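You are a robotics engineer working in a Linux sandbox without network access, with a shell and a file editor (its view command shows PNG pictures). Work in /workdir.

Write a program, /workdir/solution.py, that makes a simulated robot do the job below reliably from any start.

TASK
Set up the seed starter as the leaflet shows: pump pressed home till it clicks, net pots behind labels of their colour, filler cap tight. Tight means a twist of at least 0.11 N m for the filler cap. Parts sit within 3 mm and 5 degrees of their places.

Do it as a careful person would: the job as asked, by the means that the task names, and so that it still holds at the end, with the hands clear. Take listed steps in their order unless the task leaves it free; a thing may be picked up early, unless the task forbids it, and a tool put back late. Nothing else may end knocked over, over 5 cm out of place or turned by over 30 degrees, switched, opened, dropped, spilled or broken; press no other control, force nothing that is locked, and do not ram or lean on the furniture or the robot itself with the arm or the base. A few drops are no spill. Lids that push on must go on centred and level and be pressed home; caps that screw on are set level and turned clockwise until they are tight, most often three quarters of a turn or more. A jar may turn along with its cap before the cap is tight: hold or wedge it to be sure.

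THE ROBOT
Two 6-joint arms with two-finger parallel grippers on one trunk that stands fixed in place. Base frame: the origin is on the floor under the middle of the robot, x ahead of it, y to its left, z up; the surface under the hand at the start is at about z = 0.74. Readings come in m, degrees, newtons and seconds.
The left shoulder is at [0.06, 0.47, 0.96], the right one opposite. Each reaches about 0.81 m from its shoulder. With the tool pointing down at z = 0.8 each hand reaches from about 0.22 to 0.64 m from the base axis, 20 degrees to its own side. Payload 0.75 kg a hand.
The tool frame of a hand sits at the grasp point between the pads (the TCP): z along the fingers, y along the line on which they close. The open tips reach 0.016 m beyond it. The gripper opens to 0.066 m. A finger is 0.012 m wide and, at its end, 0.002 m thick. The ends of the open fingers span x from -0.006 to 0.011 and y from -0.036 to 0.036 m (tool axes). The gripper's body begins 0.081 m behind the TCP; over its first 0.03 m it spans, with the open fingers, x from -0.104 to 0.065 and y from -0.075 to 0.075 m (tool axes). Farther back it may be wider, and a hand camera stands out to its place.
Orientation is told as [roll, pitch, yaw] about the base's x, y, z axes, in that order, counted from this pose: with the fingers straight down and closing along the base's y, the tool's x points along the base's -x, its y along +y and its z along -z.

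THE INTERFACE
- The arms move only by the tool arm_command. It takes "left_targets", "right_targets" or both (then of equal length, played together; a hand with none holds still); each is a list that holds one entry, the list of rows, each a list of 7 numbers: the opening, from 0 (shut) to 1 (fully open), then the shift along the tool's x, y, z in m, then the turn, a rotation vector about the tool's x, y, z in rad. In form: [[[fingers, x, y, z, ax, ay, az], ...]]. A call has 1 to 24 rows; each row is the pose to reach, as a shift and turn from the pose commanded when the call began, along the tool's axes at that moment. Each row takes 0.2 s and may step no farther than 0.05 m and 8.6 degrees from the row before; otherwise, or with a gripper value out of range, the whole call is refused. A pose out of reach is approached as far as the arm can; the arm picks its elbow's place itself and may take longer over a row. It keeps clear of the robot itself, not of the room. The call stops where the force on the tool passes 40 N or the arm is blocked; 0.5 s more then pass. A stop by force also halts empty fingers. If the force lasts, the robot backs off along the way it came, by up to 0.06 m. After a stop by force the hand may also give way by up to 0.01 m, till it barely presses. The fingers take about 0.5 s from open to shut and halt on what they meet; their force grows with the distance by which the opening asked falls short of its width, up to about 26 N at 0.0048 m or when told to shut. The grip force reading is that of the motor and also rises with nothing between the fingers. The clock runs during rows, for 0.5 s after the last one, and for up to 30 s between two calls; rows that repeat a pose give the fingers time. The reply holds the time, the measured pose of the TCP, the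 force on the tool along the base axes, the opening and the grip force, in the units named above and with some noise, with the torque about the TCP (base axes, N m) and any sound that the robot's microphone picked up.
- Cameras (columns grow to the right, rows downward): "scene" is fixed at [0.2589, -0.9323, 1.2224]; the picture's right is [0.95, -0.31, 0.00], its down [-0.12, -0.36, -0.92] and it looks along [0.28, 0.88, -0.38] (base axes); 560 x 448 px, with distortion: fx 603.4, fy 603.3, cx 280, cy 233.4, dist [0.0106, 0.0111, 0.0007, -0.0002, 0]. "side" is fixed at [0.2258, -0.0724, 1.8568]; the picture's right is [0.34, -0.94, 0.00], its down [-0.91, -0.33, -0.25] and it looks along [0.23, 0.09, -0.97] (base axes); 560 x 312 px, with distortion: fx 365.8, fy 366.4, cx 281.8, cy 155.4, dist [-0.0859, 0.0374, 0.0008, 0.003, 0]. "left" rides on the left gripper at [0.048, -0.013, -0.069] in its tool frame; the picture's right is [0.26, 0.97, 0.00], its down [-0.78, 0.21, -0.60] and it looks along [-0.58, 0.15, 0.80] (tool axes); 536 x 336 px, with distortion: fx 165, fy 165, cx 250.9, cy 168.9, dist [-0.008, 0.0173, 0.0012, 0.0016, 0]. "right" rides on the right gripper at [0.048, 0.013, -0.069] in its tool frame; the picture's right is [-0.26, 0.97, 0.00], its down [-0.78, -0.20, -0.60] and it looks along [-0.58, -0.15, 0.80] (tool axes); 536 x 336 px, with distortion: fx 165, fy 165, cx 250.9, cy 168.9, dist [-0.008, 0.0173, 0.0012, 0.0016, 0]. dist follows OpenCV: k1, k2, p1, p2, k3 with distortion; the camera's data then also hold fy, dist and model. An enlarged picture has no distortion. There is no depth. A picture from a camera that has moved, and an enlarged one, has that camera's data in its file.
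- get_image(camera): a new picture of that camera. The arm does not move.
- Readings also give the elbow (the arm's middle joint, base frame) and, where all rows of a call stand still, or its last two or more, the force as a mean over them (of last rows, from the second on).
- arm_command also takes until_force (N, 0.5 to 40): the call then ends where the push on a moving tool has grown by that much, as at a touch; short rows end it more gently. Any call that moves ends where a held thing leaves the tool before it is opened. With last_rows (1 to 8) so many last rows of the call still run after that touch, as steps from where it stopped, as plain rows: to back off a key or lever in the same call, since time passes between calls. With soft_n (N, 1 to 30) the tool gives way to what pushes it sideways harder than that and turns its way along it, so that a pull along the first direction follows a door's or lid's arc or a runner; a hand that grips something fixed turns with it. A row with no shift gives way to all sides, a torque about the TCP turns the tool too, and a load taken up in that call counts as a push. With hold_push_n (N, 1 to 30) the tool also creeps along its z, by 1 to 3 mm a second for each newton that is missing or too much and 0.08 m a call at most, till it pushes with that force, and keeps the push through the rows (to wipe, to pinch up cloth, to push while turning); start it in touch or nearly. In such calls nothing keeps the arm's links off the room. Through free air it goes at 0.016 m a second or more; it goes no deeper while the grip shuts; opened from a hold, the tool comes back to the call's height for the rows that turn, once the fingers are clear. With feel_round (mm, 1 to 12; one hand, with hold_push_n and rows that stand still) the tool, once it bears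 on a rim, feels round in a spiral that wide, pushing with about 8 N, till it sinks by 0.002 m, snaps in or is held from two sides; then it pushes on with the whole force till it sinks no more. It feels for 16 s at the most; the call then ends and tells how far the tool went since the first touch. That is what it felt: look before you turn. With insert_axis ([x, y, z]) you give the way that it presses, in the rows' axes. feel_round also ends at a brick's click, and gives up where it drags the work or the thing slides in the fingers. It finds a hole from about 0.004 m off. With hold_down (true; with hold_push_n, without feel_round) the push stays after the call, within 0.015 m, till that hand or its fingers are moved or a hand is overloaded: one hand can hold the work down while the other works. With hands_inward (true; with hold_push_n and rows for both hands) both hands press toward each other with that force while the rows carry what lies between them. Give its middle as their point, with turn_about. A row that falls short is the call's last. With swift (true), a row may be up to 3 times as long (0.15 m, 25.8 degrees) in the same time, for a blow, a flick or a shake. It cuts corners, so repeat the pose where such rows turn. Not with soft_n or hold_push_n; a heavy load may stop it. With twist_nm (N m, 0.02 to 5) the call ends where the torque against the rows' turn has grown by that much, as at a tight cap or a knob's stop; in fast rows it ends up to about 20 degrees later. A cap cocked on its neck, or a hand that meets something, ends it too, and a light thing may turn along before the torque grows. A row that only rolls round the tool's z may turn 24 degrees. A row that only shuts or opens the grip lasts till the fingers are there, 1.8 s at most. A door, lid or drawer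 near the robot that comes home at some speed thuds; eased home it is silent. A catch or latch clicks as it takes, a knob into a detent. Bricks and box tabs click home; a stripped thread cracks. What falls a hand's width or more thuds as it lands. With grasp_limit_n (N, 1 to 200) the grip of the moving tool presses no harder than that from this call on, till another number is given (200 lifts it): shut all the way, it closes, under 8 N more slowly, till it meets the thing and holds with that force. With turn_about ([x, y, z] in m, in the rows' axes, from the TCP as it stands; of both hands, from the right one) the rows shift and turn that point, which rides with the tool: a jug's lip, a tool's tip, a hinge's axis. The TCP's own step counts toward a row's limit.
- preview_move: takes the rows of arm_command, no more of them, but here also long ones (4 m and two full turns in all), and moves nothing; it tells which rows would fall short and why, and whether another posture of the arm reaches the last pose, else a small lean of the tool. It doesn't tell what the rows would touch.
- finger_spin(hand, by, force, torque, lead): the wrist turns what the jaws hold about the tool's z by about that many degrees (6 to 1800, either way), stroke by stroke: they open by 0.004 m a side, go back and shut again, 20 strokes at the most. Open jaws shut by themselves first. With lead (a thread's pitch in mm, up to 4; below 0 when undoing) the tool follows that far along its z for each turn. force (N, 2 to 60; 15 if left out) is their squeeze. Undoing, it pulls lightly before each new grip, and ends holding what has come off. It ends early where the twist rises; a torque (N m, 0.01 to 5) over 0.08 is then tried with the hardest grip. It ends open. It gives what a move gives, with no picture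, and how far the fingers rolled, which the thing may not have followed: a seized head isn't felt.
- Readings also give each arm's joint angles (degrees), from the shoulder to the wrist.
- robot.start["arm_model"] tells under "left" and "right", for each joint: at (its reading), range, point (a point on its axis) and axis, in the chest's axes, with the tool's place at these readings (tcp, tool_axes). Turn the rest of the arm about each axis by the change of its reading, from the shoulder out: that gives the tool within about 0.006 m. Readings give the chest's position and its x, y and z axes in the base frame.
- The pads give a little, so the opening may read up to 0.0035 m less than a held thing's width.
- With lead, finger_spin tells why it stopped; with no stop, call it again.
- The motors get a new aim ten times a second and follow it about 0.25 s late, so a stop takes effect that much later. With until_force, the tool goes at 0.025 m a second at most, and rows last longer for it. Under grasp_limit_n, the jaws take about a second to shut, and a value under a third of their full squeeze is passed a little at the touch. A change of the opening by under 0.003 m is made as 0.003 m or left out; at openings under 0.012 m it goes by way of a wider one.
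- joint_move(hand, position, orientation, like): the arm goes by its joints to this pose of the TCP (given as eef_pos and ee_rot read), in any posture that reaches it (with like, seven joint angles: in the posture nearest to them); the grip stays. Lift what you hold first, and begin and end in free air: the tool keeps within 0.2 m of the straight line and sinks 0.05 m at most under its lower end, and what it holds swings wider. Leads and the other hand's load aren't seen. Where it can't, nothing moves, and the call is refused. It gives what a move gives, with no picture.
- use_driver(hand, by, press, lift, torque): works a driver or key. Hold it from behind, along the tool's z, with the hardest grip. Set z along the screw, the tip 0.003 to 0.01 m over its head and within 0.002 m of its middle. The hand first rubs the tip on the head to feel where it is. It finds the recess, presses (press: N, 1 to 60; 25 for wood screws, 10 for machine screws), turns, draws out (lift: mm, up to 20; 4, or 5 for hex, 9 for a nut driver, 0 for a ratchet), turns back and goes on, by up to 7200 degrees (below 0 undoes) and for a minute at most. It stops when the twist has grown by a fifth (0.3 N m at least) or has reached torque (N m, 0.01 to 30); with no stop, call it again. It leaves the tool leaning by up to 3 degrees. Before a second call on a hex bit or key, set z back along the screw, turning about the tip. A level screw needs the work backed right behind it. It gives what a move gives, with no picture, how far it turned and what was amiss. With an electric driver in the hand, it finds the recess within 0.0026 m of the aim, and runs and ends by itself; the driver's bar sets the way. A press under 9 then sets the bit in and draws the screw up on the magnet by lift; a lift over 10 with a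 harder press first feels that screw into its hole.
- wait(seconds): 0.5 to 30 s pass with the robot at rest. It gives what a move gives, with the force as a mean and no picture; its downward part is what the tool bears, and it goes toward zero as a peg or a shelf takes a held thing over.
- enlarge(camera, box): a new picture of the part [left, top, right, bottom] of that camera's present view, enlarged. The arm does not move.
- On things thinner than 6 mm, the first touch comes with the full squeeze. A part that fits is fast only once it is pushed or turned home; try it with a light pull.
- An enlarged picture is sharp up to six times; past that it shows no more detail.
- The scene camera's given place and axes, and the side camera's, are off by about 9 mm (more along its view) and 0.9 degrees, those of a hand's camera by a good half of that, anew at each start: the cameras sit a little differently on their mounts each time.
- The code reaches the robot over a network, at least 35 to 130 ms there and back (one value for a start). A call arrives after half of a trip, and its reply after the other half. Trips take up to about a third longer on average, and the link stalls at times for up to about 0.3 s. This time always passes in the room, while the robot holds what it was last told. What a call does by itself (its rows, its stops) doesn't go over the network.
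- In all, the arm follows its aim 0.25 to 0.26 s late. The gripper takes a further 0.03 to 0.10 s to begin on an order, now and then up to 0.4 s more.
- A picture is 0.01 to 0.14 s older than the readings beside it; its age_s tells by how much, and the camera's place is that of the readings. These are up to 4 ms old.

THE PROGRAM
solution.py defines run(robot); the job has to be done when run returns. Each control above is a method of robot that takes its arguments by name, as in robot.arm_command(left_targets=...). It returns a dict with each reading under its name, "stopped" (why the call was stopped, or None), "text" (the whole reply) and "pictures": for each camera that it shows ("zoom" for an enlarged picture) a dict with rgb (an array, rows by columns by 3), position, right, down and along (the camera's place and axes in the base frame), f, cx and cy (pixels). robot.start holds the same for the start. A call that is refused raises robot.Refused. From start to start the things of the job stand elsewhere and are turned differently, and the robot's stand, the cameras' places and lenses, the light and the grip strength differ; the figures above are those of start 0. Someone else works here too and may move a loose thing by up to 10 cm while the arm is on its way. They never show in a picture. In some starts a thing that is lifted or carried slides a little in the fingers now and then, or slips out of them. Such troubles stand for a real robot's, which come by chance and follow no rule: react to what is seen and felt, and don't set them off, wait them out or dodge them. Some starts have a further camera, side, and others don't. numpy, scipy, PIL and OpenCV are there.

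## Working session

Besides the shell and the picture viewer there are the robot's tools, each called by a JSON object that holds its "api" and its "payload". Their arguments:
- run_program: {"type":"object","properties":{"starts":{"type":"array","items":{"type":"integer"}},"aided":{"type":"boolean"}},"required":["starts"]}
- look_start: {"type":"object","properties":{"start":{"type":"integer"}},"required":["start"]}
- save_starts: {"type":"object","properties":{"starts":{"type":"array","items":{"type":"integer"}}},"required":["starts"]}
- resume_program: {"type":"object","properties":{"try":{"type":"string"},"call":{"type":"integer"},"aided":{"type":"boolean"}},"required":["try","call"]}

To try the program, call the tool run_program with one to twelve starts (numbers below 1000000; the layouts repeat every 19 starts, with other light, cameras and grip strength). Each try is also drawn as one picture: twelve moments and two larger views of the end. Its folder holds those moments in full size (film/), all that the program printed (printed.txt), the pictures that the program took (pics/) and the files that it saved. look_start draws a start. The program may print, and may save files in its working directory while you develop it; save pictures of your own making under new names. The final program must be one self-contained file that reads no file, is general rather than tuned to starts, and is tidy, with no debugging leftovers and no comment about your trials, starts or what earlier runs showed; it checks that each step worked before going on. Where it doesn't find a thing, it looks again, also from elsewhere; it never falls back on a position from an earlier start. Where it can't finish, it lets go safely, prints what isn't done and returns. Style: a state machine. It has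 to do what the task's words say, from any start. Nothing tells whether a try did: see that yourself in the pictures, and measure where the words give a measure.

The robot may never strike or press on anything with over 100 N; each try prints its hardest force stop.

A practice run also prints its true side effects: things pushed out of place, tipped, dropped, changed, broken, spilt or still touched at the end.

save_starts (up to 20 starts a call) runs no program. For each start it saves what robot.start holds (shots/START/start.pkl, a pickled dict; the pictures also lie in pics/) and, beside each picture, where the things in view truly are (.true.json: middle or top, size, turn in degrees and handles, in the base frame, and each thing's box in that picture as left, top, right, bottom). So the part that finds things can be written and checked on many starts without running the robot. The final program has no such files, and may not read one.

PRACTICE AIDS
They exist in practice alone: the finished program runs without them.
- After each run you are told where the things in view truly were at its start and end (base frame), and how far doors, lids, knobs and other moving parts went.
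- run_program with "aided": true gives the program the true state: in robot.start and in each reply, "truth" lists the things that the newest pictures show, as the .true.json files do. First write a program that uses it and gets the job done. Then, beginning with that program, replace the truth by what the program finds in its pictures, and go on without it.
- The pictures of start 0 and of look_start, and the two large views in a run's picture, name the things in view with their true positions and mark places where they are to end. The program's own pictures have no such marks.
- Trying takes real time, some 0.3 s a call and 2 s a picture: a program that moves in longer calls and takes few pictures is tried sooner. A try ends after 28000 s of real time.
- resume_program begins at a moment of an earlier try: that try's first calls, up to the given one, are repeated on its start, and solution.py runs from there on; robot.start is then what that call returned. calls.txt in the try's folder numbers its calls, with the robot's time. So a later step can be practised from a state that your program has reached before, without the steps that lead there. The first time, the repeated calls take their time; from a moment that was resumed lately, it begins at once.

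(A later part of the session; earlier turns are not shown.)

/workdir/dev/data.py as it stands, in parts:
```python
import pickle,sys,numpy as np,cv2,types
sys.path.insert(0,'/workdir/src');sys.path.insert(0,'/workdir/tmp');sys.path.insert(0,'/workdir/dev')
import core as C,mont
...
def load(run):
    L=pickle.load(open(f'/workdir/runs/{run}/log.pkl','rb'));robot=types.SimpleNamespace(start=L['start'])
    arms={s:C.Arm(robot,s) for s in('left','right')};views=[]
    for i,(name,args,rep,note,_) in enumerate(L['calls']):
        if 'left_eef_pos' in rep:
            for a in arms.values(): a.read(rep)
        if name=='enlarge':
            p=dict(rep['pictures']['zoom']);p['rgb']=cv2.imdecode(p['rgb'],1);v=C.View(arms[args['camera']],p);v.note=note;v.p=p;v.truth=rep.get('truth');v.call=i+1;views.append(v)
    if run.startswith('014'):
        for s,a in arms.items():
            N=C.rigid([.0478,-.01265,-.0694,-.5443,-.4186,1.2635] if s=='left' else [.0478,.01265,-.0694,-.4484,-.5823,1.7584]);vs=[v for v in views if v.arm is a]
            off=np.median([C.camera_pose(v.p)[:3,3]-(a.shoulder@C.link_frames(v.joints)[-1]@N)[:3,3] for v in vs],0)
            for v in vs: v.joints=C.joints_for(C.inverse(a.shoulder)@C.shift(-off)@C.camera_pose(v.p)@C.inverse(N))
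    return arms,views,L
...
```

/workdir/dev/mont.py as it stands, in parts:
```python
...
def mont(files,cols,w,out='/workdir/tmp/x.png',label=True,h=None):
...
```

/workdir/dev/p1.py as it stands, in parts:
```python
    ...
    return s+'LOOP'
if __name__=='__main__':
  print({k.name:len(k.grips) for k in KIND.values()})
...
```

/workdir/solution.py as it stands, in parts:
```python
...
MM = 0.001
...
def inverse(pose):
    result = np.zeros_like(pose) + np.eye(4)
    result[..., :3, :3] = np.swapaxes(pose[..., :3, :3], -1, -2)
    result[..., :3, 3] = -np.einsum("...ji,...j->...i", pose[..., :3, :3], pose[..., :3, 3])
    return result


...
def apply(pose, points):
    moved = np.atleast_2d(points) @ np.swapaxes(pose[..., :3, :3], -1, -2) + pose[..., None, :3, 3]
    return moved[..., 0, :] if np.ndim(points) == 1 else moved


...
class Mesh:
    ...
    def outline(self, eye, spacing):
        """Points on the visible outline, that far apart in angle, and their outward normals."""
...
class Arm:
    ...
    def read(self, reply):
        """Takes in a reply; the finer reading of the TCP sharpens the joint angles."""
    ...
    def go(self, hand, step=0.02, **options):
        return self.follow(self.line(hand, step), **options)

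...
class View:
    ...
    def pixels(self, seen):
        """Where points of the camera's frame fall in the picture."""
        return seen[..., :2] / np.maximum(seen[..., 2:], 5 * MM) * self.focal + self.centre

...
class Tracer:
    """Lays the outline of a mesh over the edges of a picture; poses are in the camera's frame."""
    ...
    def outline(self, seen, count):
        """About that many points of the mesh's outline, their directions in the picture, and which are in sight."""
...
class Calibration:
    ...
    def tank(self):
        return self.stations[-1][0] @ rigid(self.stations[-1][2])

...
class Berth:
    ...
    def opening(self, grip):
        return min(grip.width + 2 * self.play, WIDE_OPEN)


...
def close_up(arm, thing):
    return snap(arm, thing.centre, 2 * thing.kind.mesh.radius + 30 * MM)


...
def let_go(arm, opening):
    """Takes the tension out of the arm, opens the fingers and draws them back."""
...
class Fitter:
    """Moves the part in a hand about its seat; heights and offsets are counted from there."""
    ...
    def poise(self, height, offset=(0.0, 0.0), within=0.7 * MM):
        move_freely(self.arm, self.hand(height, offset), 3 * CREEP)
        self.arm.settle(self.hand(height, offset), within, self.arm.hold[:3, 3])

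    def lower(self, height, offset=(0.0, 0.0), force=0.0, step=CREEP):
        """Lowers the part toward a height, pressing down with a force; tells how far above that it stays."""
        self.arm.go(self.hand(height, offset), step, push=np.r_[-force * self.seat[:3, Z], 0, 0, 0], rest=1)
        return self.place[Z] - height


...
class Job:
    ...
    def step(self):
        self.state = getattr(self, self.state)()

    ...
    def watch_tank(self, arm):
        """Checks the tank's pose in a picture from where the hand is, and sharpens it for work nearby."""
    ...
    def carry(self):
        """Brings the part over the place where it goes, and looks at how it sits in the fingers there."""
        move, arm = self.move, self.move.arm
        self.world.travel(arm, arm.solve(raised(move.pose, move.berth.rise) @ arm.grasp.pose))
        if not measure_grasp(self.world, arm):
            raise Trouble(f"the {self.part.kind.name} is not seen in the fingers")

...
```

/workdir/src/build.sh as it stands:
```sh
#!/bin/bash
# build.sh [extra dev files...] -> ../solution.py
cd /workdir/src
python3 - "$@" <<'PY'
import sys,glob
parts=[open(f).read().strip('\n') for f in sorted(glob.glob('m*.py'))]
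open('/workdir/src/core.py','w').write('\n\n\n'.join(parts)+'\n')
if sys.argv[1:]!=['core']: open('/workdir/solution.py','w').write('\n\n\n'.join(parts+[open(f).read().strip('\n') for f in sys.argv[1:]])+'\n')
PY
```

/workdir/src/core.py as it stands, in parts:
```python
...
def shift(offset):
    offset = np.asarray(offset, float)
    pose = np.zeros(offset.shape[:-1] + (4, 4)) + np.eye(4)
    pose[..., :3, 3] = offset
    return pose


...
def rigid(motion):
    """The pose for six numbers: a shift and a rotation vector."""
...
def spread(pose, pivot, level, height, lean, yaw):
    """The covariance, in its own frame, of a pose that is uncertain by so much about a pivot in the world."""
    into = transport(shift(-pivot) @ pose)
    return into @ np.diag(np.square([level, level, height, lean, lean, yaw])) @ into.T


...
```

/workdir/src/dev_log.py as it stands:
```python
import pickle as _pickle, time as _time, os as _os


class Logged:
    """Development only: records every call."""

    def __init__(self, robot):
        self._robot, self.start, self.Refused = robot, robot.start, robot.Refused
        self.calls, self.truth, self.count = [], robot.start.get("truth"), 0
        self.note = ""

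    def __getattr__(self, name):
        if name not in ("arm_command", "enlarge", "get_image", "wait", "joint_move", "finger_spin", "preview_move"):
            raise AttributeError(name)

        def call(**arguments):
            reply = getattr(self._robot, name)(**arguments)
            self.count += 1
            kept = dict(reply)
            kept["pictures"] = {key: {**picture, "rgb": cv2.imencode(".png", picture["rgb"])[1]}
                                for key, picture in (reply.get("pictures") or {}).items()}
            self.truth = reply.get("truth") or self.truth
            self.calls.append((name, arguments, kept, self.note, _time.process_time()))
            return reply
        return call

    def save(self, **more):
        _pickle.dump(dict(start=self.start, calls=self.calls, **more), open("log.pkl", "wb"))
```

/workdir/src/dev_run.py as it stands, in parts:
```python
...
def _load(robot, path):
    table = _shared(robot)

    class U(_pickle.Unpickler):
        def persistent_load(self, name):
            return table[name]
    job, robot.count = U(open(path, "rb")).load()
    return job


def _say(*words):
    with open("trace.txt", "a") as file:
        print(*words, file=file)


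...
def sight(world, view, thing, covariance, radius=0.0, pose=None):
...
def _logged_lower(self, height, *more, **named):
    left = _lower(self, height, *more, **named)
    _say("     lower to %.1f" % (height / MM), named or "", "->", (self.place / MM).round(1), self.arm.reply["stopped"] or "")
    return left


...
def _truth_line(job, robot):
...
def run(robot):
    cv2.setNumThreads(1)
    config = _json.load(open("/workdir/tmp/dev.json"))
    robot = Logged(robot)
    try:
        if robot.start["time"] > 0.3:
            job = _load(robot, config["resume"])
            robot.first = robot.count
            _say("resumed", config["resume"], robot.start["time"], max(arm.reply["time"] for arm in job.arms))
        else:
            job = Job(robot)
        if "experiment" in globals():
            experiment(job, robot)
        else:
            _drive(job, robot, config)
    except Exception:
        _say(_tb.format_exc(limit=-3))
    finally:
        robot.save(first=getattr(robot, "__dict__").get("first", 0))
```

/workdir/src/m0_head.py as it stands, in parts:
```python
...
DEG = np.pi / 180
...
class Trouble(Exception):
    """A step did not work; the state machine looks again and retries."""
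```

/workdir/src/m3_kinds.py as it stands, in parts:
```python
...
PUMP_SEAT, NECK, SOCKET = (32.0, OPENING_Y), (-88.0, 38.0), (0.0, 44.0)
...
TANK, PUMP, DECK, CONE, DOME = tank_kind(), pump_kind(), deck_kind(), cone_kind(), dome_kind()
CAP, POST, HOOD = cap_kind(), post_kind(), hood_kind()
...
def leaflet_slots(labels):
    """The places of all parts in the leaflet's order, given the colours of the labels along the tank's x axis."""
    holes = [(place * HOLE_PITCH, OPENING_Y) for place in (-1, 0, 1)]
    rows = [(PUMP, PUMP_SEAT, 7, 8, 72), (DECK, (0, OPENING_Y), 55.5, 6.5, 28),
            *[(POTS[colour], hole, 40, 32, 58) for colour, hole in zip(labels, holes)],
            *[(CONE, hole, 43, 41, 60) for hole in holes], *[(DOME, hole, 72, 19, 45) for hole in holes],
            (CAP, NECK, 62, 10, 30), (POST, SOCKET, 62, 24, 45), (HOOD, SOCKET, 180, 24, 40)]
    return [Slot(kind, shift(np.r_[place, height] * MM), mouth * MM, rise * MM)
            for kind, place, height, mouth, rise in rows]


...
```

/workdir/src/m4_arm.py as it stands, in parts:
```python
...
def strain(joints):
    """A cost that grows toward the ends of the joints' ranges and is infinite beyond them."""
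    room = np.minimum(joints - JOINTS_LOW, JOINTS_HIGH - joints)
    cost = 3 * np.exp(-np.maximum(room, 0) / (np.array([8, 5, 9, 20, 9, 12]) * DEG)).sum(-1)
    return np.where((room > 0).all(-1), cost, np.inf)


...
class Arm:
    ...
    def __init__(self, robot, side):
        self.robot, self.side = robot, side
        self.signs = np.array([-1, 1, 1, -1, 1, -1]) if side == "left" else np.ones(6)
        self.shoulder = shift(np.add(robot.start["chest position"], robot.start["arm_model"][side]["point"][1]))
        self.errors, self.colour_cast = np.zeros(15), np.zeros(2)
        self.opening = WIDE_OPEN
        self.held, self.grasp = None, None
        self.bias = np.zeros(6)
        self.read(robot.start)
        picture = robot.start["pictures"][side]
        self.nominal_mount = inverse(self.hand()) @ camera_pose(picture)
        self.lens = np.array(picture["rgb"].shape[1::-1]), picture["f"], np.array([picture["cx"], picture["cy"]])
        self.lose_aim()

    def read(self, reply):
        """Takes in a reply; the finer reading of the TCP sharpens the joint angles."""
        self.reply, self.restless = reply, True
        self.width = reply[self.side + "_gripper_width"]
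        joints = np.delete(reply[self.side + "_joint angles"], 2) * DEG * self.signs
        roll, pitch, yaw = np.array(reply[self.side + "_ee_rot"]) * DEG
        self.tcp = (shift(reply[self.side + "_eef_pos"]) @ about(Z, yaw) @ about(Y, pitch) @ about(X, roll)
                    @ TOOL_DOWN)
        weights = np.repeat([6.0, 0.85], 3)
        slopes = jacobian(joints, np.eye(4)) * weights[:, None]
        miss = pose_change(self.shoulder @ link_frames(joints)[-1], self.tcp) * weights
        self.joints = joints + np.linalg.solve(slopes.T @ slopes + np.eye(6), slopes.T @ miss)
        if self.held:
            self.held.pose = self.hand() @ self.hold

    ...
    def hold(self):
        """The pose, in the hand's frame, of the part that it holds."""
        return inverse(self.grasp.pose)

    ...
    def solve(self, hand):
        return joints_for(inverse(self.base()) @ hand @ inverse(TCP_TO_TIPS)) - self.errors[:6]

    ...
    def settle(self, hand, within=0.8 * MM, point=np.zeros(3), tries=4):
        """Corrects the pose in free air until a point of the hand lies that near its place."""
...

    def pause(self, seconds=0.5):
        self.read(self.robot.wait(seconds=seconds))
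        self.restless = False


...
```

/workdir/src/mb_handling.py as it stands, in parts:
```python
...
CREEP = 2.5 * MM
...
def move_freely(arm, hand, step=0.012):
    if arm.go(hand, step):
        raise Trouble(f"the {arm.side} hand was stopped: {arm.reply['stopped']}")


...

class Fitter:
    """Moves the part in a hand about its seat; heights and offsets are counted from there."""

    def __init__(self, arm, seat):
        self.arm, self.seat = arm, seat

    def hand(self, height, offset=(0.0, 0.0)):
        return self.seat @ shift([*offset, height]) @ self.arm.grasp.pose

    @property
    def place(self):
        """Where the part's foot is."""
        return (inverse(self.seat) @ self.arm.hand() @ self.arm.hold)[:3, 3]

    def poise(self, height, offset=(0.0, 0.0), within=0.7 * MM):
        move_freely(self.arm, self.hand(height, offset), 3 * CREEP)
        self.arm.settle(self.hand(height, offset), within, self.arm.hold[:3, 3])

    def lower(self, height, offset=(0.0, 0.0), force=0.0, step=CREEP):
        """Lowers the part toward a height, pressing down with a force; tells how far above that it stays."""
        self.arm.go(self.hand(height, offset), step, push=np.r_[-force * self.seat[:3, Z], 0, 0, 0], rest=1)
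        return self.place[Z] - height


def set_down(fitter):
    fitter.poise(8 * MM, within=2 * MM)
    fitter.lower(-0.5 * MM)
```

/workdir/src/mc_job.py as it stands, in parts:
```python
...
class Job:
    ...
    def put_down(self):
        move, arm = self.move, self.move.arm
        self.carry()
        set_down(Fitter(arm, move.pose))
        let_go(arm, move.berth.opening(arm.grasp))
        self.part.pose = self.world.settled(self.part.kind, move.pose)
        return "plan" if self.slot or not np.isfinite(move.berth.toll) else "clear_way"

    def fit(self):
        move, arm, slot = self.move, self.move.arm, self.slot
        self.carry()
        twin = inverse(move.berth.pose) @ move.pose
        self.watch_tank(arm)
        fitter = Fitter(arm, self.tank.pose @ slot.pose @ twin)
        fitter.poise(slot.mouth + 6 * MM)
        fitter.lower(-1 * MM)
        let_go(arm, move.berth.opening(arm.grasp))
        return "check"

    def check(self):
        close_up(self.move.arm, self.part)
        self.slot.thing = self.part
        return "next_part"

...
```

```bash
cd /workdir; for s in 19 27; do cat runs/015_start$s/trace.txt; done; tail -n 32 runs/015_start22/trace.txt | head -n 22; grep -A8 pull_tank runs/015_start26/trace.txt; head -5 runs/015_start19/calls.txt; ls runs/015_start19
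```

```text
#0 t0 wake  
#8 t11 survey_table  
#57 t62 find_tank  
#60 t68 calibrate  
#94 t135 find_parts  
#94 t135 read_labels  
#103 t173 clear_way  
#103 t173 plan deck 
#103 t173 pick deck right lean 9 w57 cost 2.5
     sight #108 deck m0.93 s0.75 t0.84 [-0.4  0.2 -0.2] [-0.  0. -0.]
     sight #116 deck m0.83 s0.60 t0.90 [-0.2  0.  -0.1] [ 0.3  0.4 -0. ]
     grasp True [-0.   0.2  0.1] [-0.4 -0.3  0.1] w 56.2
#116 t196 plan deck 
#116 t196 put_down deck right lean 9 w57 cost 1.6
     sight #120 deck m0.81 s0.60 t0.87 [ 0.7 -1.1 -4.8] [-0.2  0.2  0. ]
     grasp True [ 2.1 -0.   4.5] [-0.2  0.1  0. ] w 56.2
     lower to -0.5  -> [ 0.6 -0.7  0.6] 
#127 t214 clear_way deck 
#127 t214 plan dome 
#127 t214 pick dome right lean 10 w48 cost 0.5
     sight #130 dome m0.96 s1.00 t0.99 [ 0.2  1.6 -1.5] [-0.1  0.1 -0.5]
     sight #138 dome m0.95 s0.70 t0.99 [1.1 0.9 0.3] [ 0.2 -0.1  0.2]
     grasp True [-1.4 -0.1 -0.6] [-0.  -0.2 -0.2] w 44.6
#138 t230 plan dome 
#138 t230 put_down dome right lean 10 w48 cost 0.4
     sight #141 dome m0.95 s0.70 t1.00 [-0.  0. -0.] [-0.2  0.2 -0.8]
     grasp True [0.  0.1 0. ] [-0.   0.2  0.8] w 44.6
     lower to -0.5  -> [ 2.  -0.7  0.8] 
#147 t244 clear_way dome 
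#147 t244 pull_tank dome 
     sight #150 tank m0.93 s0.53 t0.96 [-0.4 -0.1  0. ] [-0.1  0.   0. ]
     sight #150 tank m0.93 s0.53 t0.96 [-0.2 -0.1  0.1] [-0.  0.  0.]
#185 t320 read_labels dome 
#185 t320 next_part dome 
#185 t320 plan pump 
#185 t320 pick pump left lean 0 w13 cost 0.8
     sight #188 pump m0.58 s1.00 t0.94 [ 0.4 -0.7  0.2] [ 0.3 -0.3  1.6]
     sight #197 pump m0.69 s0.47 t0.98 [0.8 0.4 0.1] [-0.6 -0.2  0.5]
     grasp True [-0.9 -0.1 -0.1] [ 0.6  0.2 -0.5] w 11.5
#197 t335 plan pump 
#197 t335 fit pump left lean 0 w13 cost 0.7
#0 t0 wake  
#8 t10 survey_table  
#61 t76 find_tank  
#64 t81 calibrate  
#99 t146 find_parts  
#99 t146 read_labels  
#99 t146 clear_way  
#99 t146 plan deck 
#99 t146 pick deck left lean 4 w57 cost 1.6
     sight #102 deck m0.94 s0.83 t0.78 [ 0.8  1.  -0.7] [-0.6 -0.2 -0.2]
Traceback (most recent call last):
  File "solution.py", line 1678, in step
    self.state = getattr(self, self.state)()
                 ~~~~~~~~~~~~~~~~~~~~~~~~~^^
  File "solution.py", line 1861, in pick
    close_on(arm, part.pose @ grip.pose, grip, part.kind.squeeze)
    ~~~~~~~~^^^^^^^^^^^^^^^^^^^^^^^^^^^^^^^^^^^^^^^^^^^^^^^^^^^^^
  File "solution.py", line 1606, in close_on
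    raise Trouble(f"the fingers shut to {arm.width / MM:.0f} mm instead of {grip.width / MM:.0f}")
<run_path>.Trouble: the fingers shut to 0 mm instead of 57

#158 t247 pull_tank dome 
     sight #161 tank m0.92 s0.52 t0.96 [-0.9  0.6  0.1] [0.1 0.1 0.1]
     sight #161 tank m0.91 s0.52 t0.96 [-0.5  0.3  0.1] [0. 0. 0.]
#194 t318 read_labels dome 
#194 t318 next_part dome 
#194 t318 plan pump 
#194 t318 pick pump left lean 0 w13 cost 23.9
     sight #197 pump m0.66 s1.00 t0.95 [0.1 3.4 3.5] [ 0.3 -0.8 -0.1]
     sight #205 pump m0.62 s0.64 t0.93 [ 0.5 -0.2 -0.1] [0.8 1.4 0.3]
     grasp True [-0.5  0.   0.3] [-0.1  1.6 -0.2] w 11.5
#205 t333 plan pump 
#205 t333 put_down pump left lean 1 w13 cost 23.3
     sight #208 pump m0.82 s0.64 t0.84 [-0.1  0.1  0.3] [ 0.  -0.4  0.1]
     grasp True [ 0.  -0.1 -0.3] [-0.3  0.2 -0. ] w 11.5
     lower to -0.5  -> [-0.1 -1.5  0.3] 
#214 t349 plan pump 
#214 t349 pick pump left lean 45 w13 cost 13.4
     sight #218 pump m0.81 s0.96 t0.88 [0.6 0.8 0.3] [-0.3  0.1 -0.2]
     sight #226 pump m0.86 s0.31 t1.00 [-0.1 -0.  -0.1] [ 0.3 -0.   0.3]
     grasp True [0.1 0.  0.1] [-0.3 -0.3 -0.1] w 11.5
#226 t368 plan pump 
#226 t368 put_down pump left lean 45 w13 cost 11.8
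#128 t205 pull_tank deck 
     sight #132 tank m0.88 s0.44 t0.95 [ 0.7 -0.  -0.1] [-0.1  0.1 -0.1]
     sight #132 tank m0.87 s0.43 t0.95 [ 0.3 -0.  -0.2] [-0.   0.1 -0. ]
#163 t277 read_labels deck 
#163 t277 next_part deck 
#163 t277 plan pump 
#163 t277 pick pump left lean 0 w13 cost 0.7
     sight #167 pump m0.66 s1.00 t0.94 [ 0.7 -0.9  0.4] [-0.2 -0.1 -1. ]
     sight #175 pump m0.61 s0.49 t0.98 [0.6 0.5 0.2] [-0.   0.6  0.3]
1 0.8 s joint_move
2 3.9 s arm_command
3 5.1 s wait
4 5.2 s enlarge
5 6.3 s joint_move
calls.txt
film
film.png
log.pkl
pics
printed.txt
solution.py
state_0_wake.pkl
state_103_clear_way.pkl
state_103_pick.pkl
state_103_plan.pkl
state_116_plan.pkl
state_116_put_down.pkl
state_127_clear_way.pkl
state_127_pick.pkl
state_127_plan.pkl
state_138_plan.pkl
state_138_put_down.pkl
state_147_clear_way.pkl
state_147_pull_tank.pkl
state_185_next_part.pkl
state_185_pick.pkl
state_185_plan.pkl
state_185_read_labels.pkl
state_197_fit.pkl
state_197_plan.pkl
state_57_find_tank.pkl
state_60_calibrate.pkl
state_8_survey_table.pkl
state_94_find_parts.pkl
state_94_read_labels.pkl
trace.txt
```

View /workdir/runs/015_start27/film.png

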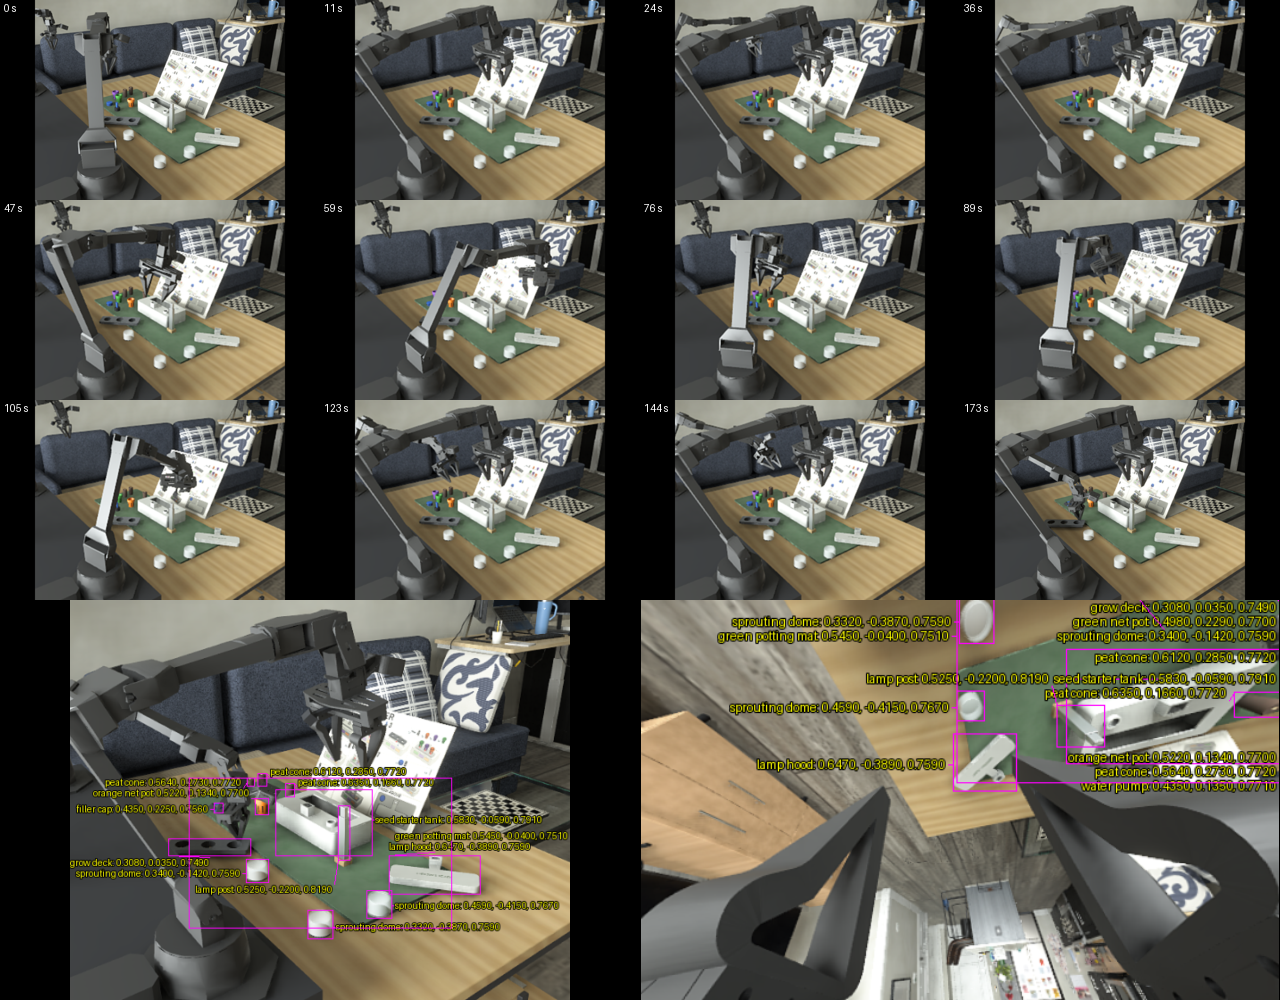

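```bash
cd /workdir && cat > dev/rep.py <<'EOF'
"""rep.py RUN [first_call] : replays a run offline from the state at first_call using that run's own solution.py (or SOL env)"""
import sys,os,glob,pickle,types,runpy,numpy as np,cv2
sys.path.insert(0,'/workdir/dev');import mont
np.set_printoptions(precision=2,suppress=True,linewidth=190)
def module(path):
    m=types.ModuleType('<run_path>');sys.modules['<run_path>']=m;exec(compile(open(path).read(),path,'exec'),m.__dict__);return m
class End(Exception): pass
class Replay:
    class Refused(Exception): pass
    def __init__(s,run):
        s.L=pickle.load(open(f'/workdir/runs/{run}/log.pkl','rb'));s.start=s.L['start'];s.first=s.L.get('first',0);s.count=s.first;s.sights=[];s.truth=None
    def __getattr__(s,name):
        if name not in('arm_command','enlarge','wait','joint_move','get_image'): raise AttributeError(name)
        def call(**k):
            i=s.count-s.first
            if i>=len(s.L['calls']) or s.L['calls'][i][0]!=name: raise End(f'at {s.count}')
            s.count+=1;r=dict(s.L['calls'][i][2]);r['pictures']={c:{**p,'rgb':cv2.imdecode(p['rgb'],1)} for c,p in r['pictures'].items()};s.truth=r.get('truth') or s.truth;return r
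        return call
def load(run,call,state='*',sol=None):
    S=module(sol or os.environ.get('SOL') or f'/workdir/runs/{run}/solution.py');r=Replay(run)
    f=sorted(glob.glob(f'/workdir/runs/{run}/state_{call}_{state}.pkl'),key=os.path.getmtime)[-1];job=S._load(r,f);S._say=lambda *w:None;return S,r,job
def draw(S,v,mesh,seen,im=None,col=(255,0,0),s=1,n=150):
    if im is None: im=cv2.resize(v.rgb,None,fx=s,fy=s,interpolation=cv2.INTER_CUBIC)
    P,_,_=S.Tracer(v,mesh,masked=False).outline(seen,n);A=S.apply(seen,P)
    for u in (v.pixels(A[A[:,2]>.01])+.5)*s-.5:
        if abs(u).max()<5000: cv2.circle(im,tuple(int(round(a*16)) for a in u),12,col,-1,cv2.LINE_AA,4)
    return im
def show(ims,cols,w): mont.mont([np.ascontiguousarray(i[:,:,::-1]) for i in ims],cols,w)
if __name__=='__main__':
    run=sys.argv[1];want=[int(a) for a in sys.argv[2:]];ims=[]
    states=sorted({int(os.path.basename(f).split('_')[1]) for f in glob.glob(f'/workdir/runs/{run}/state_*')})
    for c in want:
        S,r,job=load(run,max(s for s in states if s<c))
        try:
            while r.count<c: job.step()
        except Exception as e: pass
        p=r.L['calls'][c-1-r.first][2]['pictures']['zoom'];im=cv2.imdecode(p['rgb'],1)
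        for (n,k,g),col in zip([x for x in r.sights if x[0]==c],[(255,0,0),(0,255,0),(255,255,0),(0,255,255)]*3): draw(S,g.view,k.mesh,g.seen,im,col)
        cv2.putText(im,str(c),(3,16),0,.6,(255,255,0),2);ims.append(im)
    show(ims,min(3,len(ims)) if len(ims)!=4 else 2,440 if len(ims)>4 or len(ims)==3 else 536)
EOF
cat > src/dev_x.py <<'EOF'
def experiment(job, robot):
    np.set_printoptions(suppress=True, linewidth=200)
    move, arm, slot = job.move, job.move.arm, job.slot
    job.carry()
    twin = inverse(move.berth.pose) @ move.pose
    job.watch_tank(arm)
    fitter = Fitter(arm, job.tank.pose @ slot.pose @ twin)
    fitter.poise(20 * MM)
    _say("poised", (fitter.place / MM).round(1))
    close_up(arm, job.part)
    for h, f in [(16, 0), (13, 0), (10, 0), (7, 0), (4, 0), (1, 0), (-2, 0), (-2, 5), (-2, 10), (-2, 15), (-2, 20), (-2, 25)]:
        fitter.lower(h * MM, force=f)
        _say("        ", arm.reply[arm.side + "_contact_force"], [l for l in arm.reply["text"].split("\n") if "ound" in l or "click" in l], list(k for k in arm.reply if "sound" in k))
    close_up(arm, job.part)
    _truth_line(job, robot)
    let_go(arm, move.berth.opening(arm.grasp))
    close_up(arm, job.part)
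    _truth_line(job, robot)
EOF
cat > dev/go.sh <<'EOF'
#!/bin/bash
# go.sh STATEFILE 'stop1,stop2' [extra dev file]
cd /workdir
python3 - "$1" "$2" <<'PY'
import sys,json,glob
json.dump(dict(resume=(glob.glob('/workdir/runs/'+sys.argv[1]+'*')+[''])[0] if sys.argv[1] else '',stop=[s for s in sys.argv[2].split(',') if s]),open('/workdir/tmp/dev.json','w'));print(open('/workdir/tmp/dev.json').read())
PY
src/build.sh dev_log.py dev_run.py $3 && python3 -c "import solution"
EOF
chmod +x dev/go.sh; dev/go.sh 015_start19/state_197_fit '' dev_x.py; cd dev; python3 rep.py 015_start19 108 116 138 150 188 197
```

```text
{"resume": "/workdir/runs/015_start19/state_197_fit.pkl", "stop": []}
```

View /workdir/tmp/x.png

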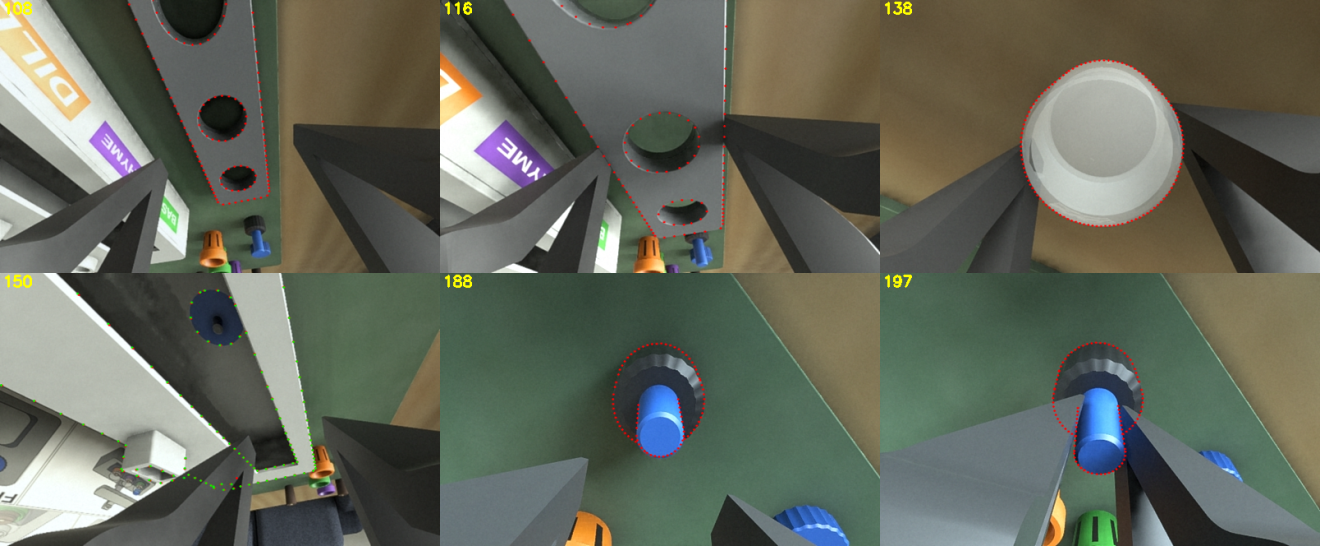

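{"api": "resume_program", "payload": {"try": "015_start19", "call": 197, "aided": true}}

```text
start 19: the program ran to its end; ended at 373 s after 29 calls; force stops 0; side effects: none; picture: runs/016_start19/film.png
truly, at the start (base frame, m): seed starter tank middle [0.577, -0.04, 0.791], turned -90.0 degrees; grow deck middle [0.44, -0.04, 0.756], turned -90.0 degrees; green net pot middle [0.51, 0.215, 0.77], turned -90.0 degrees; peat cone middle [0.66, 0.12, 0.772], turned -112.0 degrees; sprouting dome middle [0.255, -0.226, 0.759], turned -157.0 degrees; purple net pot middle [0.498, 0.295, 0.77], turned -123.0 degrees; peat cone middle [0.456, 0.362, 0.764], turned 35.0 degrees; sprouting dome middle [0.297, -0.13, 0.759], turned -33.0 degrees; orange net pot middle [0.504, 0.156, 0.77], turned -5.0 degrees; peat cone middle [0.585, 0.327, 0.772], turned 133.0 degrees; sprouting dome middle [0.468, -0.262, 0.767], turned -84.0 degrees; lamp post middle [0.525, -0.22, 0.819], turned -90.0 degrees; lamp hood middle [0.589, -0.38, 0.759], turned 72.0 degrees; water pump middle [0.435, 0.135, 0.771], turned -90.0 degrees; filler cap middle [0.435, 0.225, 0.756], turned -90.0 degrees; green potting mat middle [0.545, -0.04, 0.751], turned -90.0 degrees
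truly, at the end (base frame, m): seed starter tank middle [0.29, 0.002, 0.783], turned -89.0 degrees; grow deck middle [0.338, -0.399, 0.748], turned -60.0 degrees; green net pot middle [0.51, 0.215, 0.77], turned -90.0 degrees; peat cone middle [0.66, 0.12, 0.772], turned -112.0 degrees; sprouting dome middle [0.255, -0.226, 0.759], turned -157.0 degrees; purple net pot middle [0.498, 0.295, 0.77], turned -123.0 degrees; peat cone middle [0.456, 0.362, 0.764], turned 35.0 degrees; sprouting dome middle [0.439, -0.359, 0.767], turned -45.0 degrees; orange net pot middle [0.504, 0.156, 0.77], turned -5.0 degrees; peat cone middle [0.585, 0.327, 0.772], turned 133.0 degrees; sprouting dome middle [0.468, -0.262, 0.767], turned -84.0 degrees; lamp post middle [0.525, -0.22, 0.819], turned -90.0 degrees; lamp hood middle [0.589, -0.38, 0.759], turned 72.0 degrees; water pump middle [0.269, -0.03, 0.771], turned 58.0 degrees; filler cap middle [0.435, 0.225, 0.756], turned -90.0 degrees; green potting mat middle [0.545, -0.04, 0.751], turned -90.0 degrees
```

```bash
cd /workdir && cat runs/016_start19/trace.txt; head -3 runs/016_start19/calls.txt; tail -2 runs/016_start19/calls.txt; python3 - <<'EOF'
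import pickle,cv2,sys
sys.path.insert(0,'/workdir/dev');import mont
L=pickle.load(open('/workdir/runs/016_start19/log.pkl','rb'))
ims=[cv2.imdecode(c[2]['pictures']['zoom']['rgb'],1)[:,:,::-1].copy() for c in L['calls'] if c[0]=='enlarge']
mont.mont(ims,3,440)
for c in L['calls']:
    if 'click' in c[2]['text']: print(c[2]['text'][-300:],list(c[2]))
EOF
```

```text
resumed /workdir/runs/015_start19/state_197_fit.pkl 335.4 335.3
     sight #201 pump m0.70 s0.47 t1.00 [0.6 0.1 1.2] [-0.2  0.5  0.1]
     grasp True [ 0.6 -0.1 -1.2] [-0.2 -0.5 -0.1] w 11.5
     sight #202 tank m0.91 s0.44 t0.98 [-0.5  0.1  0.5] [-0.  -0.1 -0.1]
     sight #202 tank m0.91 s0.44 t0.98 [-0.3  0.1  0.3] [-0.  -0.  -0.1]
poised [-0.6  0.2 19.6]
     lower to 16.0 {'force': 0} -> [-0.5 -0.  14.3] 
         [-0.6, 2.0, 0.5] [] []
     lower to 13.0 {'force': 0} -> [-1.   0.9 14.1] 
         [-0.3, -1.2, -0.8] [] []
     lower to 10.0 {'force': 0} -> [-0.5  0.4 11. ] 
         [0.5, -0.6, 0.2] [] []
     lower to 7.0 {'force': 0} -> [-0.2 -0.3  7.7] 
         [-1.3, 4.1, 0.7] [] []
     lower to 4.0 {'force': 0} -> [-0.7  0.5  5.9] 
         [-0.5, 0.4, 0.7] [] []
     lower to 1.0 {'force': 0} -> [-0.5 -0.   3. ] 
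         [-1.5, 4.2, 3.7] [] []
     lower to -2.0 {'force': 0} -> [-0.6  0.5  2.9] 
         [-0.6, 3.3, 6.9] [] []
     lower to -2.0 {'force': 5} -> [-0.9  0.6  2.7] 
         [-0.1, 0.9, 12.3] [] []
     lower to -2.0 {'force': 10} -> [-0.9  0.5  2.6] 
         [0.7, 0.8, 16.6] [] []
     lower to -2.0 {'force': 15} -> [-1.1  0.7  2.7] 
         [-0.7, 1.3, 17.7] [] []
     lower to -2.0 {'force': 20} -> [-1.3  0.1  1.8] 
         [0.4, 1.1, 19.4] [] []
     lower to -2.0 {'force': 25} -> [-1.3 -0.  -0.1] 
         [1.1, 1.4, 19.7] [] []
     TRUE water pump [ 31.6 -22.6  31. ] yaw 147 tilt 0 | believed [ 31.9 -20.7  30.3]
     TRUE water pump [ 31.6 -21.6  31. ] yaw 147 tilt 0 | believed [ 32.1 -21.   30.1]
1 0.8 s joint_move
2 3.9 s arm_command
3 5.1 s wait
225 373.0 s wait
226 373.2 s enlarge
```

View /workdir/tmp/x.png

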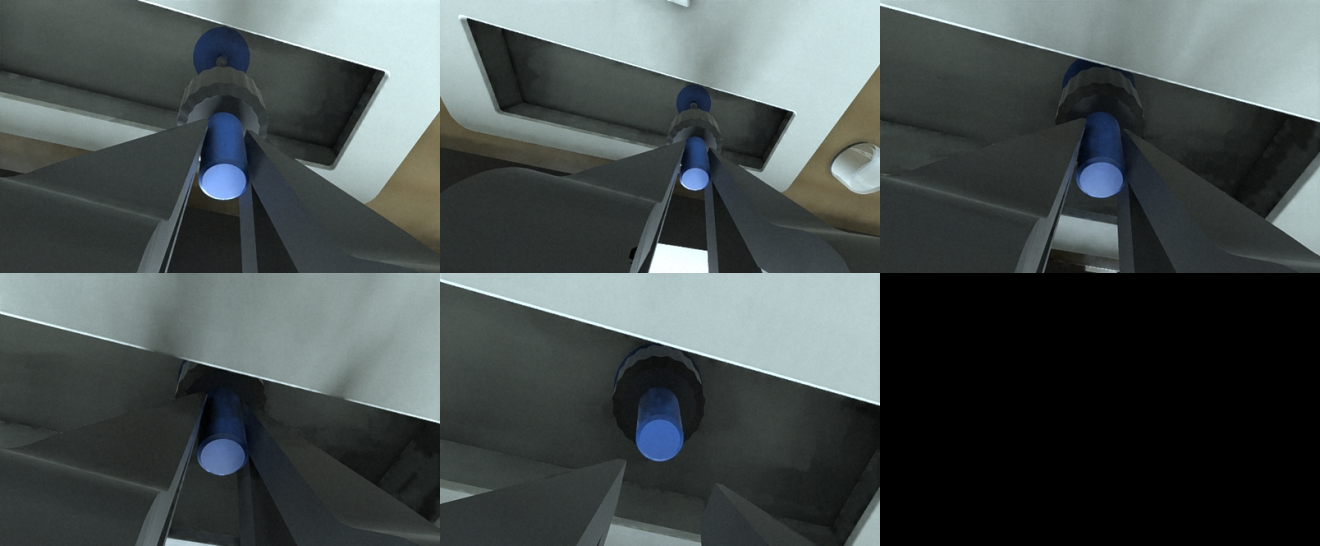

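```bash
cd /workdir && python3 - <<'EOF'
import pickle,cv2,sys
L=pickle.load(open('/workdir/runs/016_start19/log.pkl','rb'))
for i,c in enumerate(L['calls']):
    t=c[2]['text']
    if i in(19,20,21): print(i,c[0],[l[:150] for l in t.split('\n') if not l.startswith(('right','chest','left_el','left_j','left_ee'))],[k for k in c[2] if not k.startswith(('left','right'))])
    if c[0]=='enlarge': print([t for t in c[2]['truth'] if 'pump' in t['name']])
EOF
cat runs/016_start19/printed.txt
```

```text
[{'name': 'water pump', 'centre': [0.267, -0.03, 0.839], 'size': [0.03, 0.03, 0.047], 'yaw': 59.0, 'tilt': 1, 'foot_top_z': [0.816, 0.863]}]
[{'name': 'water pump', 'centre': [0.267, -0.03, 0.839], 'size': [0.03, 0.03, 0.047], 'yaw': 59.0, 'tilt': 1, 'foot_top_z': [0.816, 0.863]}]
[{'name': 'water pump', 'centre': [0.268, -0.03, 0.789], 'size': [0.03, 0.03, 0.047], 'yaw': 59.0, 'tilt': 1, 'foot_top_z': [0.765, 0.812]}]
19 arm_command ['time: 364.2', 'left_contact_force: [0.4, 1.1, 19.4]', 'left_ft_torque: [0.13, -0.1, -0.01]', 'left_gripper_width: 0.0115', 'left_gripper_force: 32.9', "left joints allow a turn about the tool's z of: [60.0, -290.0]", 'heard: snap'] ['stopped', 'text', 'time', 'chest position', 'chest axes', 'heard', 'truth', 'pictures']
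20 arm_command ['time: 365.4', 'left_contact_force: [1.1, 1.4, 19.7]', 'left_ft_torque: [0.02, -0.11, 0.02]', 'left_gripper_width: 0.0115', 'left_gripper_force: 33.0', "left joints allow a turn about the tool's z of: [60.0, -290.0]"] ['stopped', 'text', 'time', 'chest position', 'chest axes', 'truth', 'pictures']
21 wait ['time: 366.6', 'left_contact_force: [1.1, 1.3, 20.6]', 'left_mean force: [0.22, 1.78, 20.31]', 'left_ft_torque: [0.02, -0.14, 0.0]', 'left_gripper_width: 0.0115', 'left_gripper_force: 32.8'] ['stopped', 'text', 'time', 'chest position', 'chest axes', 'truth', 'pictures']
[{'name': 'water pump', 'centre': [0.268, -0.03, 0.771], 'size': [0.03, 0.03, 0.047], 'yaw': 58.0, 'tilt': 0, 'foot_top_z': [0.747, 0.794]}]
[{'name': 'water pump', 'centre': [0.269, -0.03, 0.771], 'size': [0.03, 0.03, 0.047], 'yaw': 58.0, 'tilt': 0, 'foot_top_z': [0.747, 0.794]}]
```

```bash
cd /workdir
python3 - <<'EOF'
p='/workdir/src/mb_handling.py';s=open(p).read()
a=s.index('class Fitter')
s=s[:a]+'''class Fitter:
    """Moves the part in a hand about its seat; heights and offsets are counted from there."""

    def __init__(self, world, arm, seat):
        self.world, self.arm, self.seat = world, arm, seat

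    def hand(self, height, offset=(0.0, 0.0), tilt=np.eye(4)):
        return self.seat @ shift([*offset, height]) @ tilt @ self.arm.grasp.pose

    @property
    def place(self):
        """Where the part's foot is."""
        return (inverse(self.seat) @ self.arm.hand() @ self.arm.hold)[:3, 3]

    def poise(self, height, offset=(0.0, 0.0), tilt=np.eye(4), within=0.7 * MM):
        move_freely(self.arm, self.hand(height, offset, tilt), 3 * CREEP)
        self.arm.settle(self.hand(height, offset, tilt), within, self.arm.hold[:3, 3])

    def push(self, down, sideways=(0.0, 0.0)):
        """The wrench at the fingertips for a force at the part's foot."""
        force = self.seat[:3, :3] @ [*sideways, -down]
        return np.r_[force, np.cross(self.arm.hand()[:3, :3] @ self.arm.hold[:3, 3], force)]

    def lower(self, height, offset=(0.0, 0.0), tilt=np.eye(4), force=0.0, sideways=(0.0, 0.0), step=CREEP):
        """Lowers the part toward a height, pushing as told, and tells at what height it stays."""
        self.arm.go(self.hand(height, offset, tilt), step, push=self.push(force, sideways), rest=1)
        return self.place[Z]

    def enter_straight(self, mouth, offset=(0.0, 0.0)):
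        """Tells whether the part goes into its seat when it is lowered with an offset."""
        self.poise(mouth + 4 * MM, offset)
        return self.lower(max(mouth - 8 * MM, -MM), offset) < mouth - 3.5 * MM

    def enter_by_corner(self, mouth, half, dip, corner, over):
        """Dips one corner of a square end into its seat, slides it against both walls and rights the part.

        `over` tells that the part has the hole and goes over its seat.
        """
        pivot, slope = np.r_[corner * half, 0], corner * dip / (2 * half)
        tilts = shift(pivot) @ rigid(np.outer([1, 0.5, 0], [0, 0, 0, -slope[Y], slope[X], 0])) @ shift(-pivot)
        clear = corner * (2 * MM if over else -2 * MM)
        if not np.isfinite(strain(self.arm.solve(self.hand(mouth + 4 * MM, clear, tilts[0])))):
            return False
        self.poise(mouth + 4 * MM, clear, tilts[0])
        self.lower(mouth - dip - MM, clear, tilts[0], force=1.0)
        for tilt in tilts:
            height = self.lower(mouth - dip - 2 * MM, -0.5 * clear, tilt, force=2.0, sideways=-2.0 * np.sign(clear), step=MM)
        return self.lower(max(mouth - 9 * MM, -MM), force=2.0) < mouth - 4.5 * MM


OFFSETS = np.array([(0, 0), (1, 0), (-0.5, 0.87), (-0.5, -0.87), (0.5, 0.87), (-1, 0), (0.5, -0.87)])
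CORNERS = np.array([(1, 1), (-1, -1), (1, -1), (-1, 1)])
SQUARE_ENDS = {DECK: (94.5, 23.5, 4.5), POST: (11, 7, 2.2), HOOD: (8, 5, 1.7)}


def set_down(fitter):
    fitter.poise(8 * MM, within=2 * MM)
    fitter.lower(-0.5 * MM)


def insert(fitter, slot):
    """Finds the way into the seat, and lowers the part until it rests there."""
    if slot.kind in SQUARE_ENDS:
        *half, dip = np.array(SQUARE_ENDS[slot.kind]) * MM
        entered = any(fitter.enter_by_corner(slot.mouth, np.array(half), dip, corner, slot.kind is HOOD)
                      for corner in CORNERS)
    else:
        entered = any(fitter.enter_straight(slot.mouth, offset) for offset in OFFSETS * 1.8 * MM)
    if not entered:
        raise Trouble(f"the {slot.kind.name} does not go in")
    fitter.lower(-MM, step=1.6 * CREEP)


def press_home(fitter):
    """Presses harder and harder until the catch is heard."""
    for force in range(4, 41, 4):
        fitter.lower(-MM, force=force)
        if fitter.arm.heard("snap"):
            return
    raise Trouble("the pump did not click")
'''
open(p,'w').write(s)
p='/workdir/src/m4_arm.py';s=open(p).read()
s=s.replace('''        self.reply, self.restless = reply, True
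''','''        self.reply, self.restless = reply, True
        self.sounds += str(reply.get("heard", ""))
''').replace("        self.bias = np.zeros(6)\n        self.read(robot.start)","        self.bias, self.sounds = np.zeros(6), \"\"\n        self.read(robot.start)")
s=s.replace('''    def pause(self''','''    def heard(self, sound):
        return sound in self.sounds

    def pause(self''')
open(p,'w').write(s)
p='/workdir/src/mc_job.py';s=open(p).read()
s=s.replace('set_down(Fitter(arm, move.pose))','set_down(Fitter(self.world, arm, move.pose))')
s=s.replace('''        fitter = Fitter(arm, self.tank.pose @ slot.pose @ twin)
        fitter.poise(slot.mouth + 6 * MM)
        fitter.lower(-1 * MM)
''','''        fitter, arm.sounds = Fitter(self.world, arm, self.tank.pose @ slot.pose @ twin), ""
        insert(fitter, slot)
        if slot.kind is PUMP:
            press_home(fitter)
''')
s=s.replace('''        close_up(self.move.arm, self.part)
''','''        near = spread(self.part.pose, self.part.centre, 2 * MM, 3 * MM, 3 * DEG, 3 * DEG)
        self.part.pose = sight(self.world, close_up(self.move.arm, self.part), self.part, near, 4 * MM).pose
''')
open(p,'w').write(s)
p='/workdir/src/dev_run.py';s=open(p).read()
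s=s.replace('''    job, robot.count = U(open(path, "rb")).load()
''','''    job, robot.count = U(open(path, "rb")).load()
    for arm in job.arms:
        arm.__dict__.setdefault("sounds", "")
''')
s=s.replace('''named or "", "->", (self.place / MM).round(1), self.arm.reply["stopped"] or "")''','''named.get("force", ""), "->", (self.place / MM).round(1), self.arm.reply[self.arm.side + "_contact_force"], self.arm.reply["stopped"] or "", self.arm.reply.get("heard", ""))''')
s=s.replace('''_say(_tb.format_exc(limit=-3))''','''_say(_tb.format_exc(limit=-1) if "Trouble" in _tb.format_exc(limit=0) else _tb.format_exc(limit=-3))''')
open(p,'w').write(s)
p='/workdir/src/m3_kinds.py';s=open(p).read()
s=s.replace("(PUMP, PUMP_SEAT, 7, 8, 72)","(PUMP, PUMP_SEAT, 7, 10, 72)")
open(p,'w').write(s)
EOF
dev/go.sh 015_start19/state_197_fit 'fit filler'
```

```text
{"resume": "/workdir/runs/015_start19/state_197_fit.pkl", "stop": ["fit filler"]}
```

{"api": "resume_program", "payload": {"try": "015_start19", "call": 197, "aided": true}}

```text
start 19: the program ran to its end; ended at 617 s after 203 calls; force stops 0; side effects: none; picture: runs/017_start19/film.png
truly, at the start (base frame, m): seed starter tank middle [0.577, -0.04, 0.791], turned -90.0 degrees; grow deck middle [0.44, -0.04, 0.756], turned -90.0 degrees; green net pot middle [0.51, 0.215, 0.77], turned -90.0 degrees; peat cone middle [0.66, 0.12, 0.772], turned -112.0 degrees; sprouting dome middle [0.255, -0.226, 0.759], turned -157.0 degrees; purple net pot middle [0.498, 0.295, 0.77], turned -123.0 degrees; peat cone middle [0.456, 0.362, 0.764], turned 35.0 degrees; sprouting dome middle [0.297, -0.13, 0.759], turned -33.0 degrees; orange net pot middle [0.504, 0.156, 0.77], turned -5.0 degrees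; peat cone middle [0.585, 0.327, 0.772], turned 133.0 degrees; sprouting dome middle [0.468, -0.262, 0.767], turned -84.0 degrees; lamp post middle [0.525, -0.22, 0.819], turned -90.0 degrees; lamp hood middle [0.589, -0.38, 0.759], turned 72.0 degrees; water pump middle [0.435, 0.135, 0.771], turned -90.0 degrees; filler cap middle [0.435, 0.225, 0.756], turned -90.0 degrees; green potting mat middle [0.545, -0.04, 0.751], turned -90.0 degrees
truly, at the end (base frame, m): seed starter tank middle [0.29, 0.002, 0.783], turned -89.0 degrees; grow deck middle [0.269, 0.002, 0.804], turned 91.0 degrees; green net pot middle [0.267, 0.065, 0.803], turned 157.0 degrees; peat cone middle [0.66, 0.12, 0.772], turned -112.0 degrees; sprouting dome middle [0.255, -0.226, 0.759], turned -157.0 degrees; purple net pot middle [0.269, 0.001, 0.803], turned -155.0 degrees; peat cone middle [0.456, 0.362, 0.764], turned 35.0 degrees; sprouting dome middle [0.439, -0.359, 0.767], turned -45.0 degrees; orange net pot middle [0.27, -0.062, 0.803], turned -44.0 degrees; peat cone middle [0.585, 0.327, 0.772], turned 133.0 degrees; sprouting dome middle [0.468, -0.262, 0.767], turned -84.0 degrees; lamp post middle [0.525, -0.22, 0.819], turned -90.0 degrees; lamp hood middle [0.589, -0.38, 0.759], turned 72.0 degrees; water pump middle [0.269, -0.03, 0.771], turned 58.0 degrees; filler cap middle [0.435, 0.225, 0.756], turned -90.0 degrees; green potting mat middle [0.545, -0.04, 0.751], turned -90.0 degrees
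```

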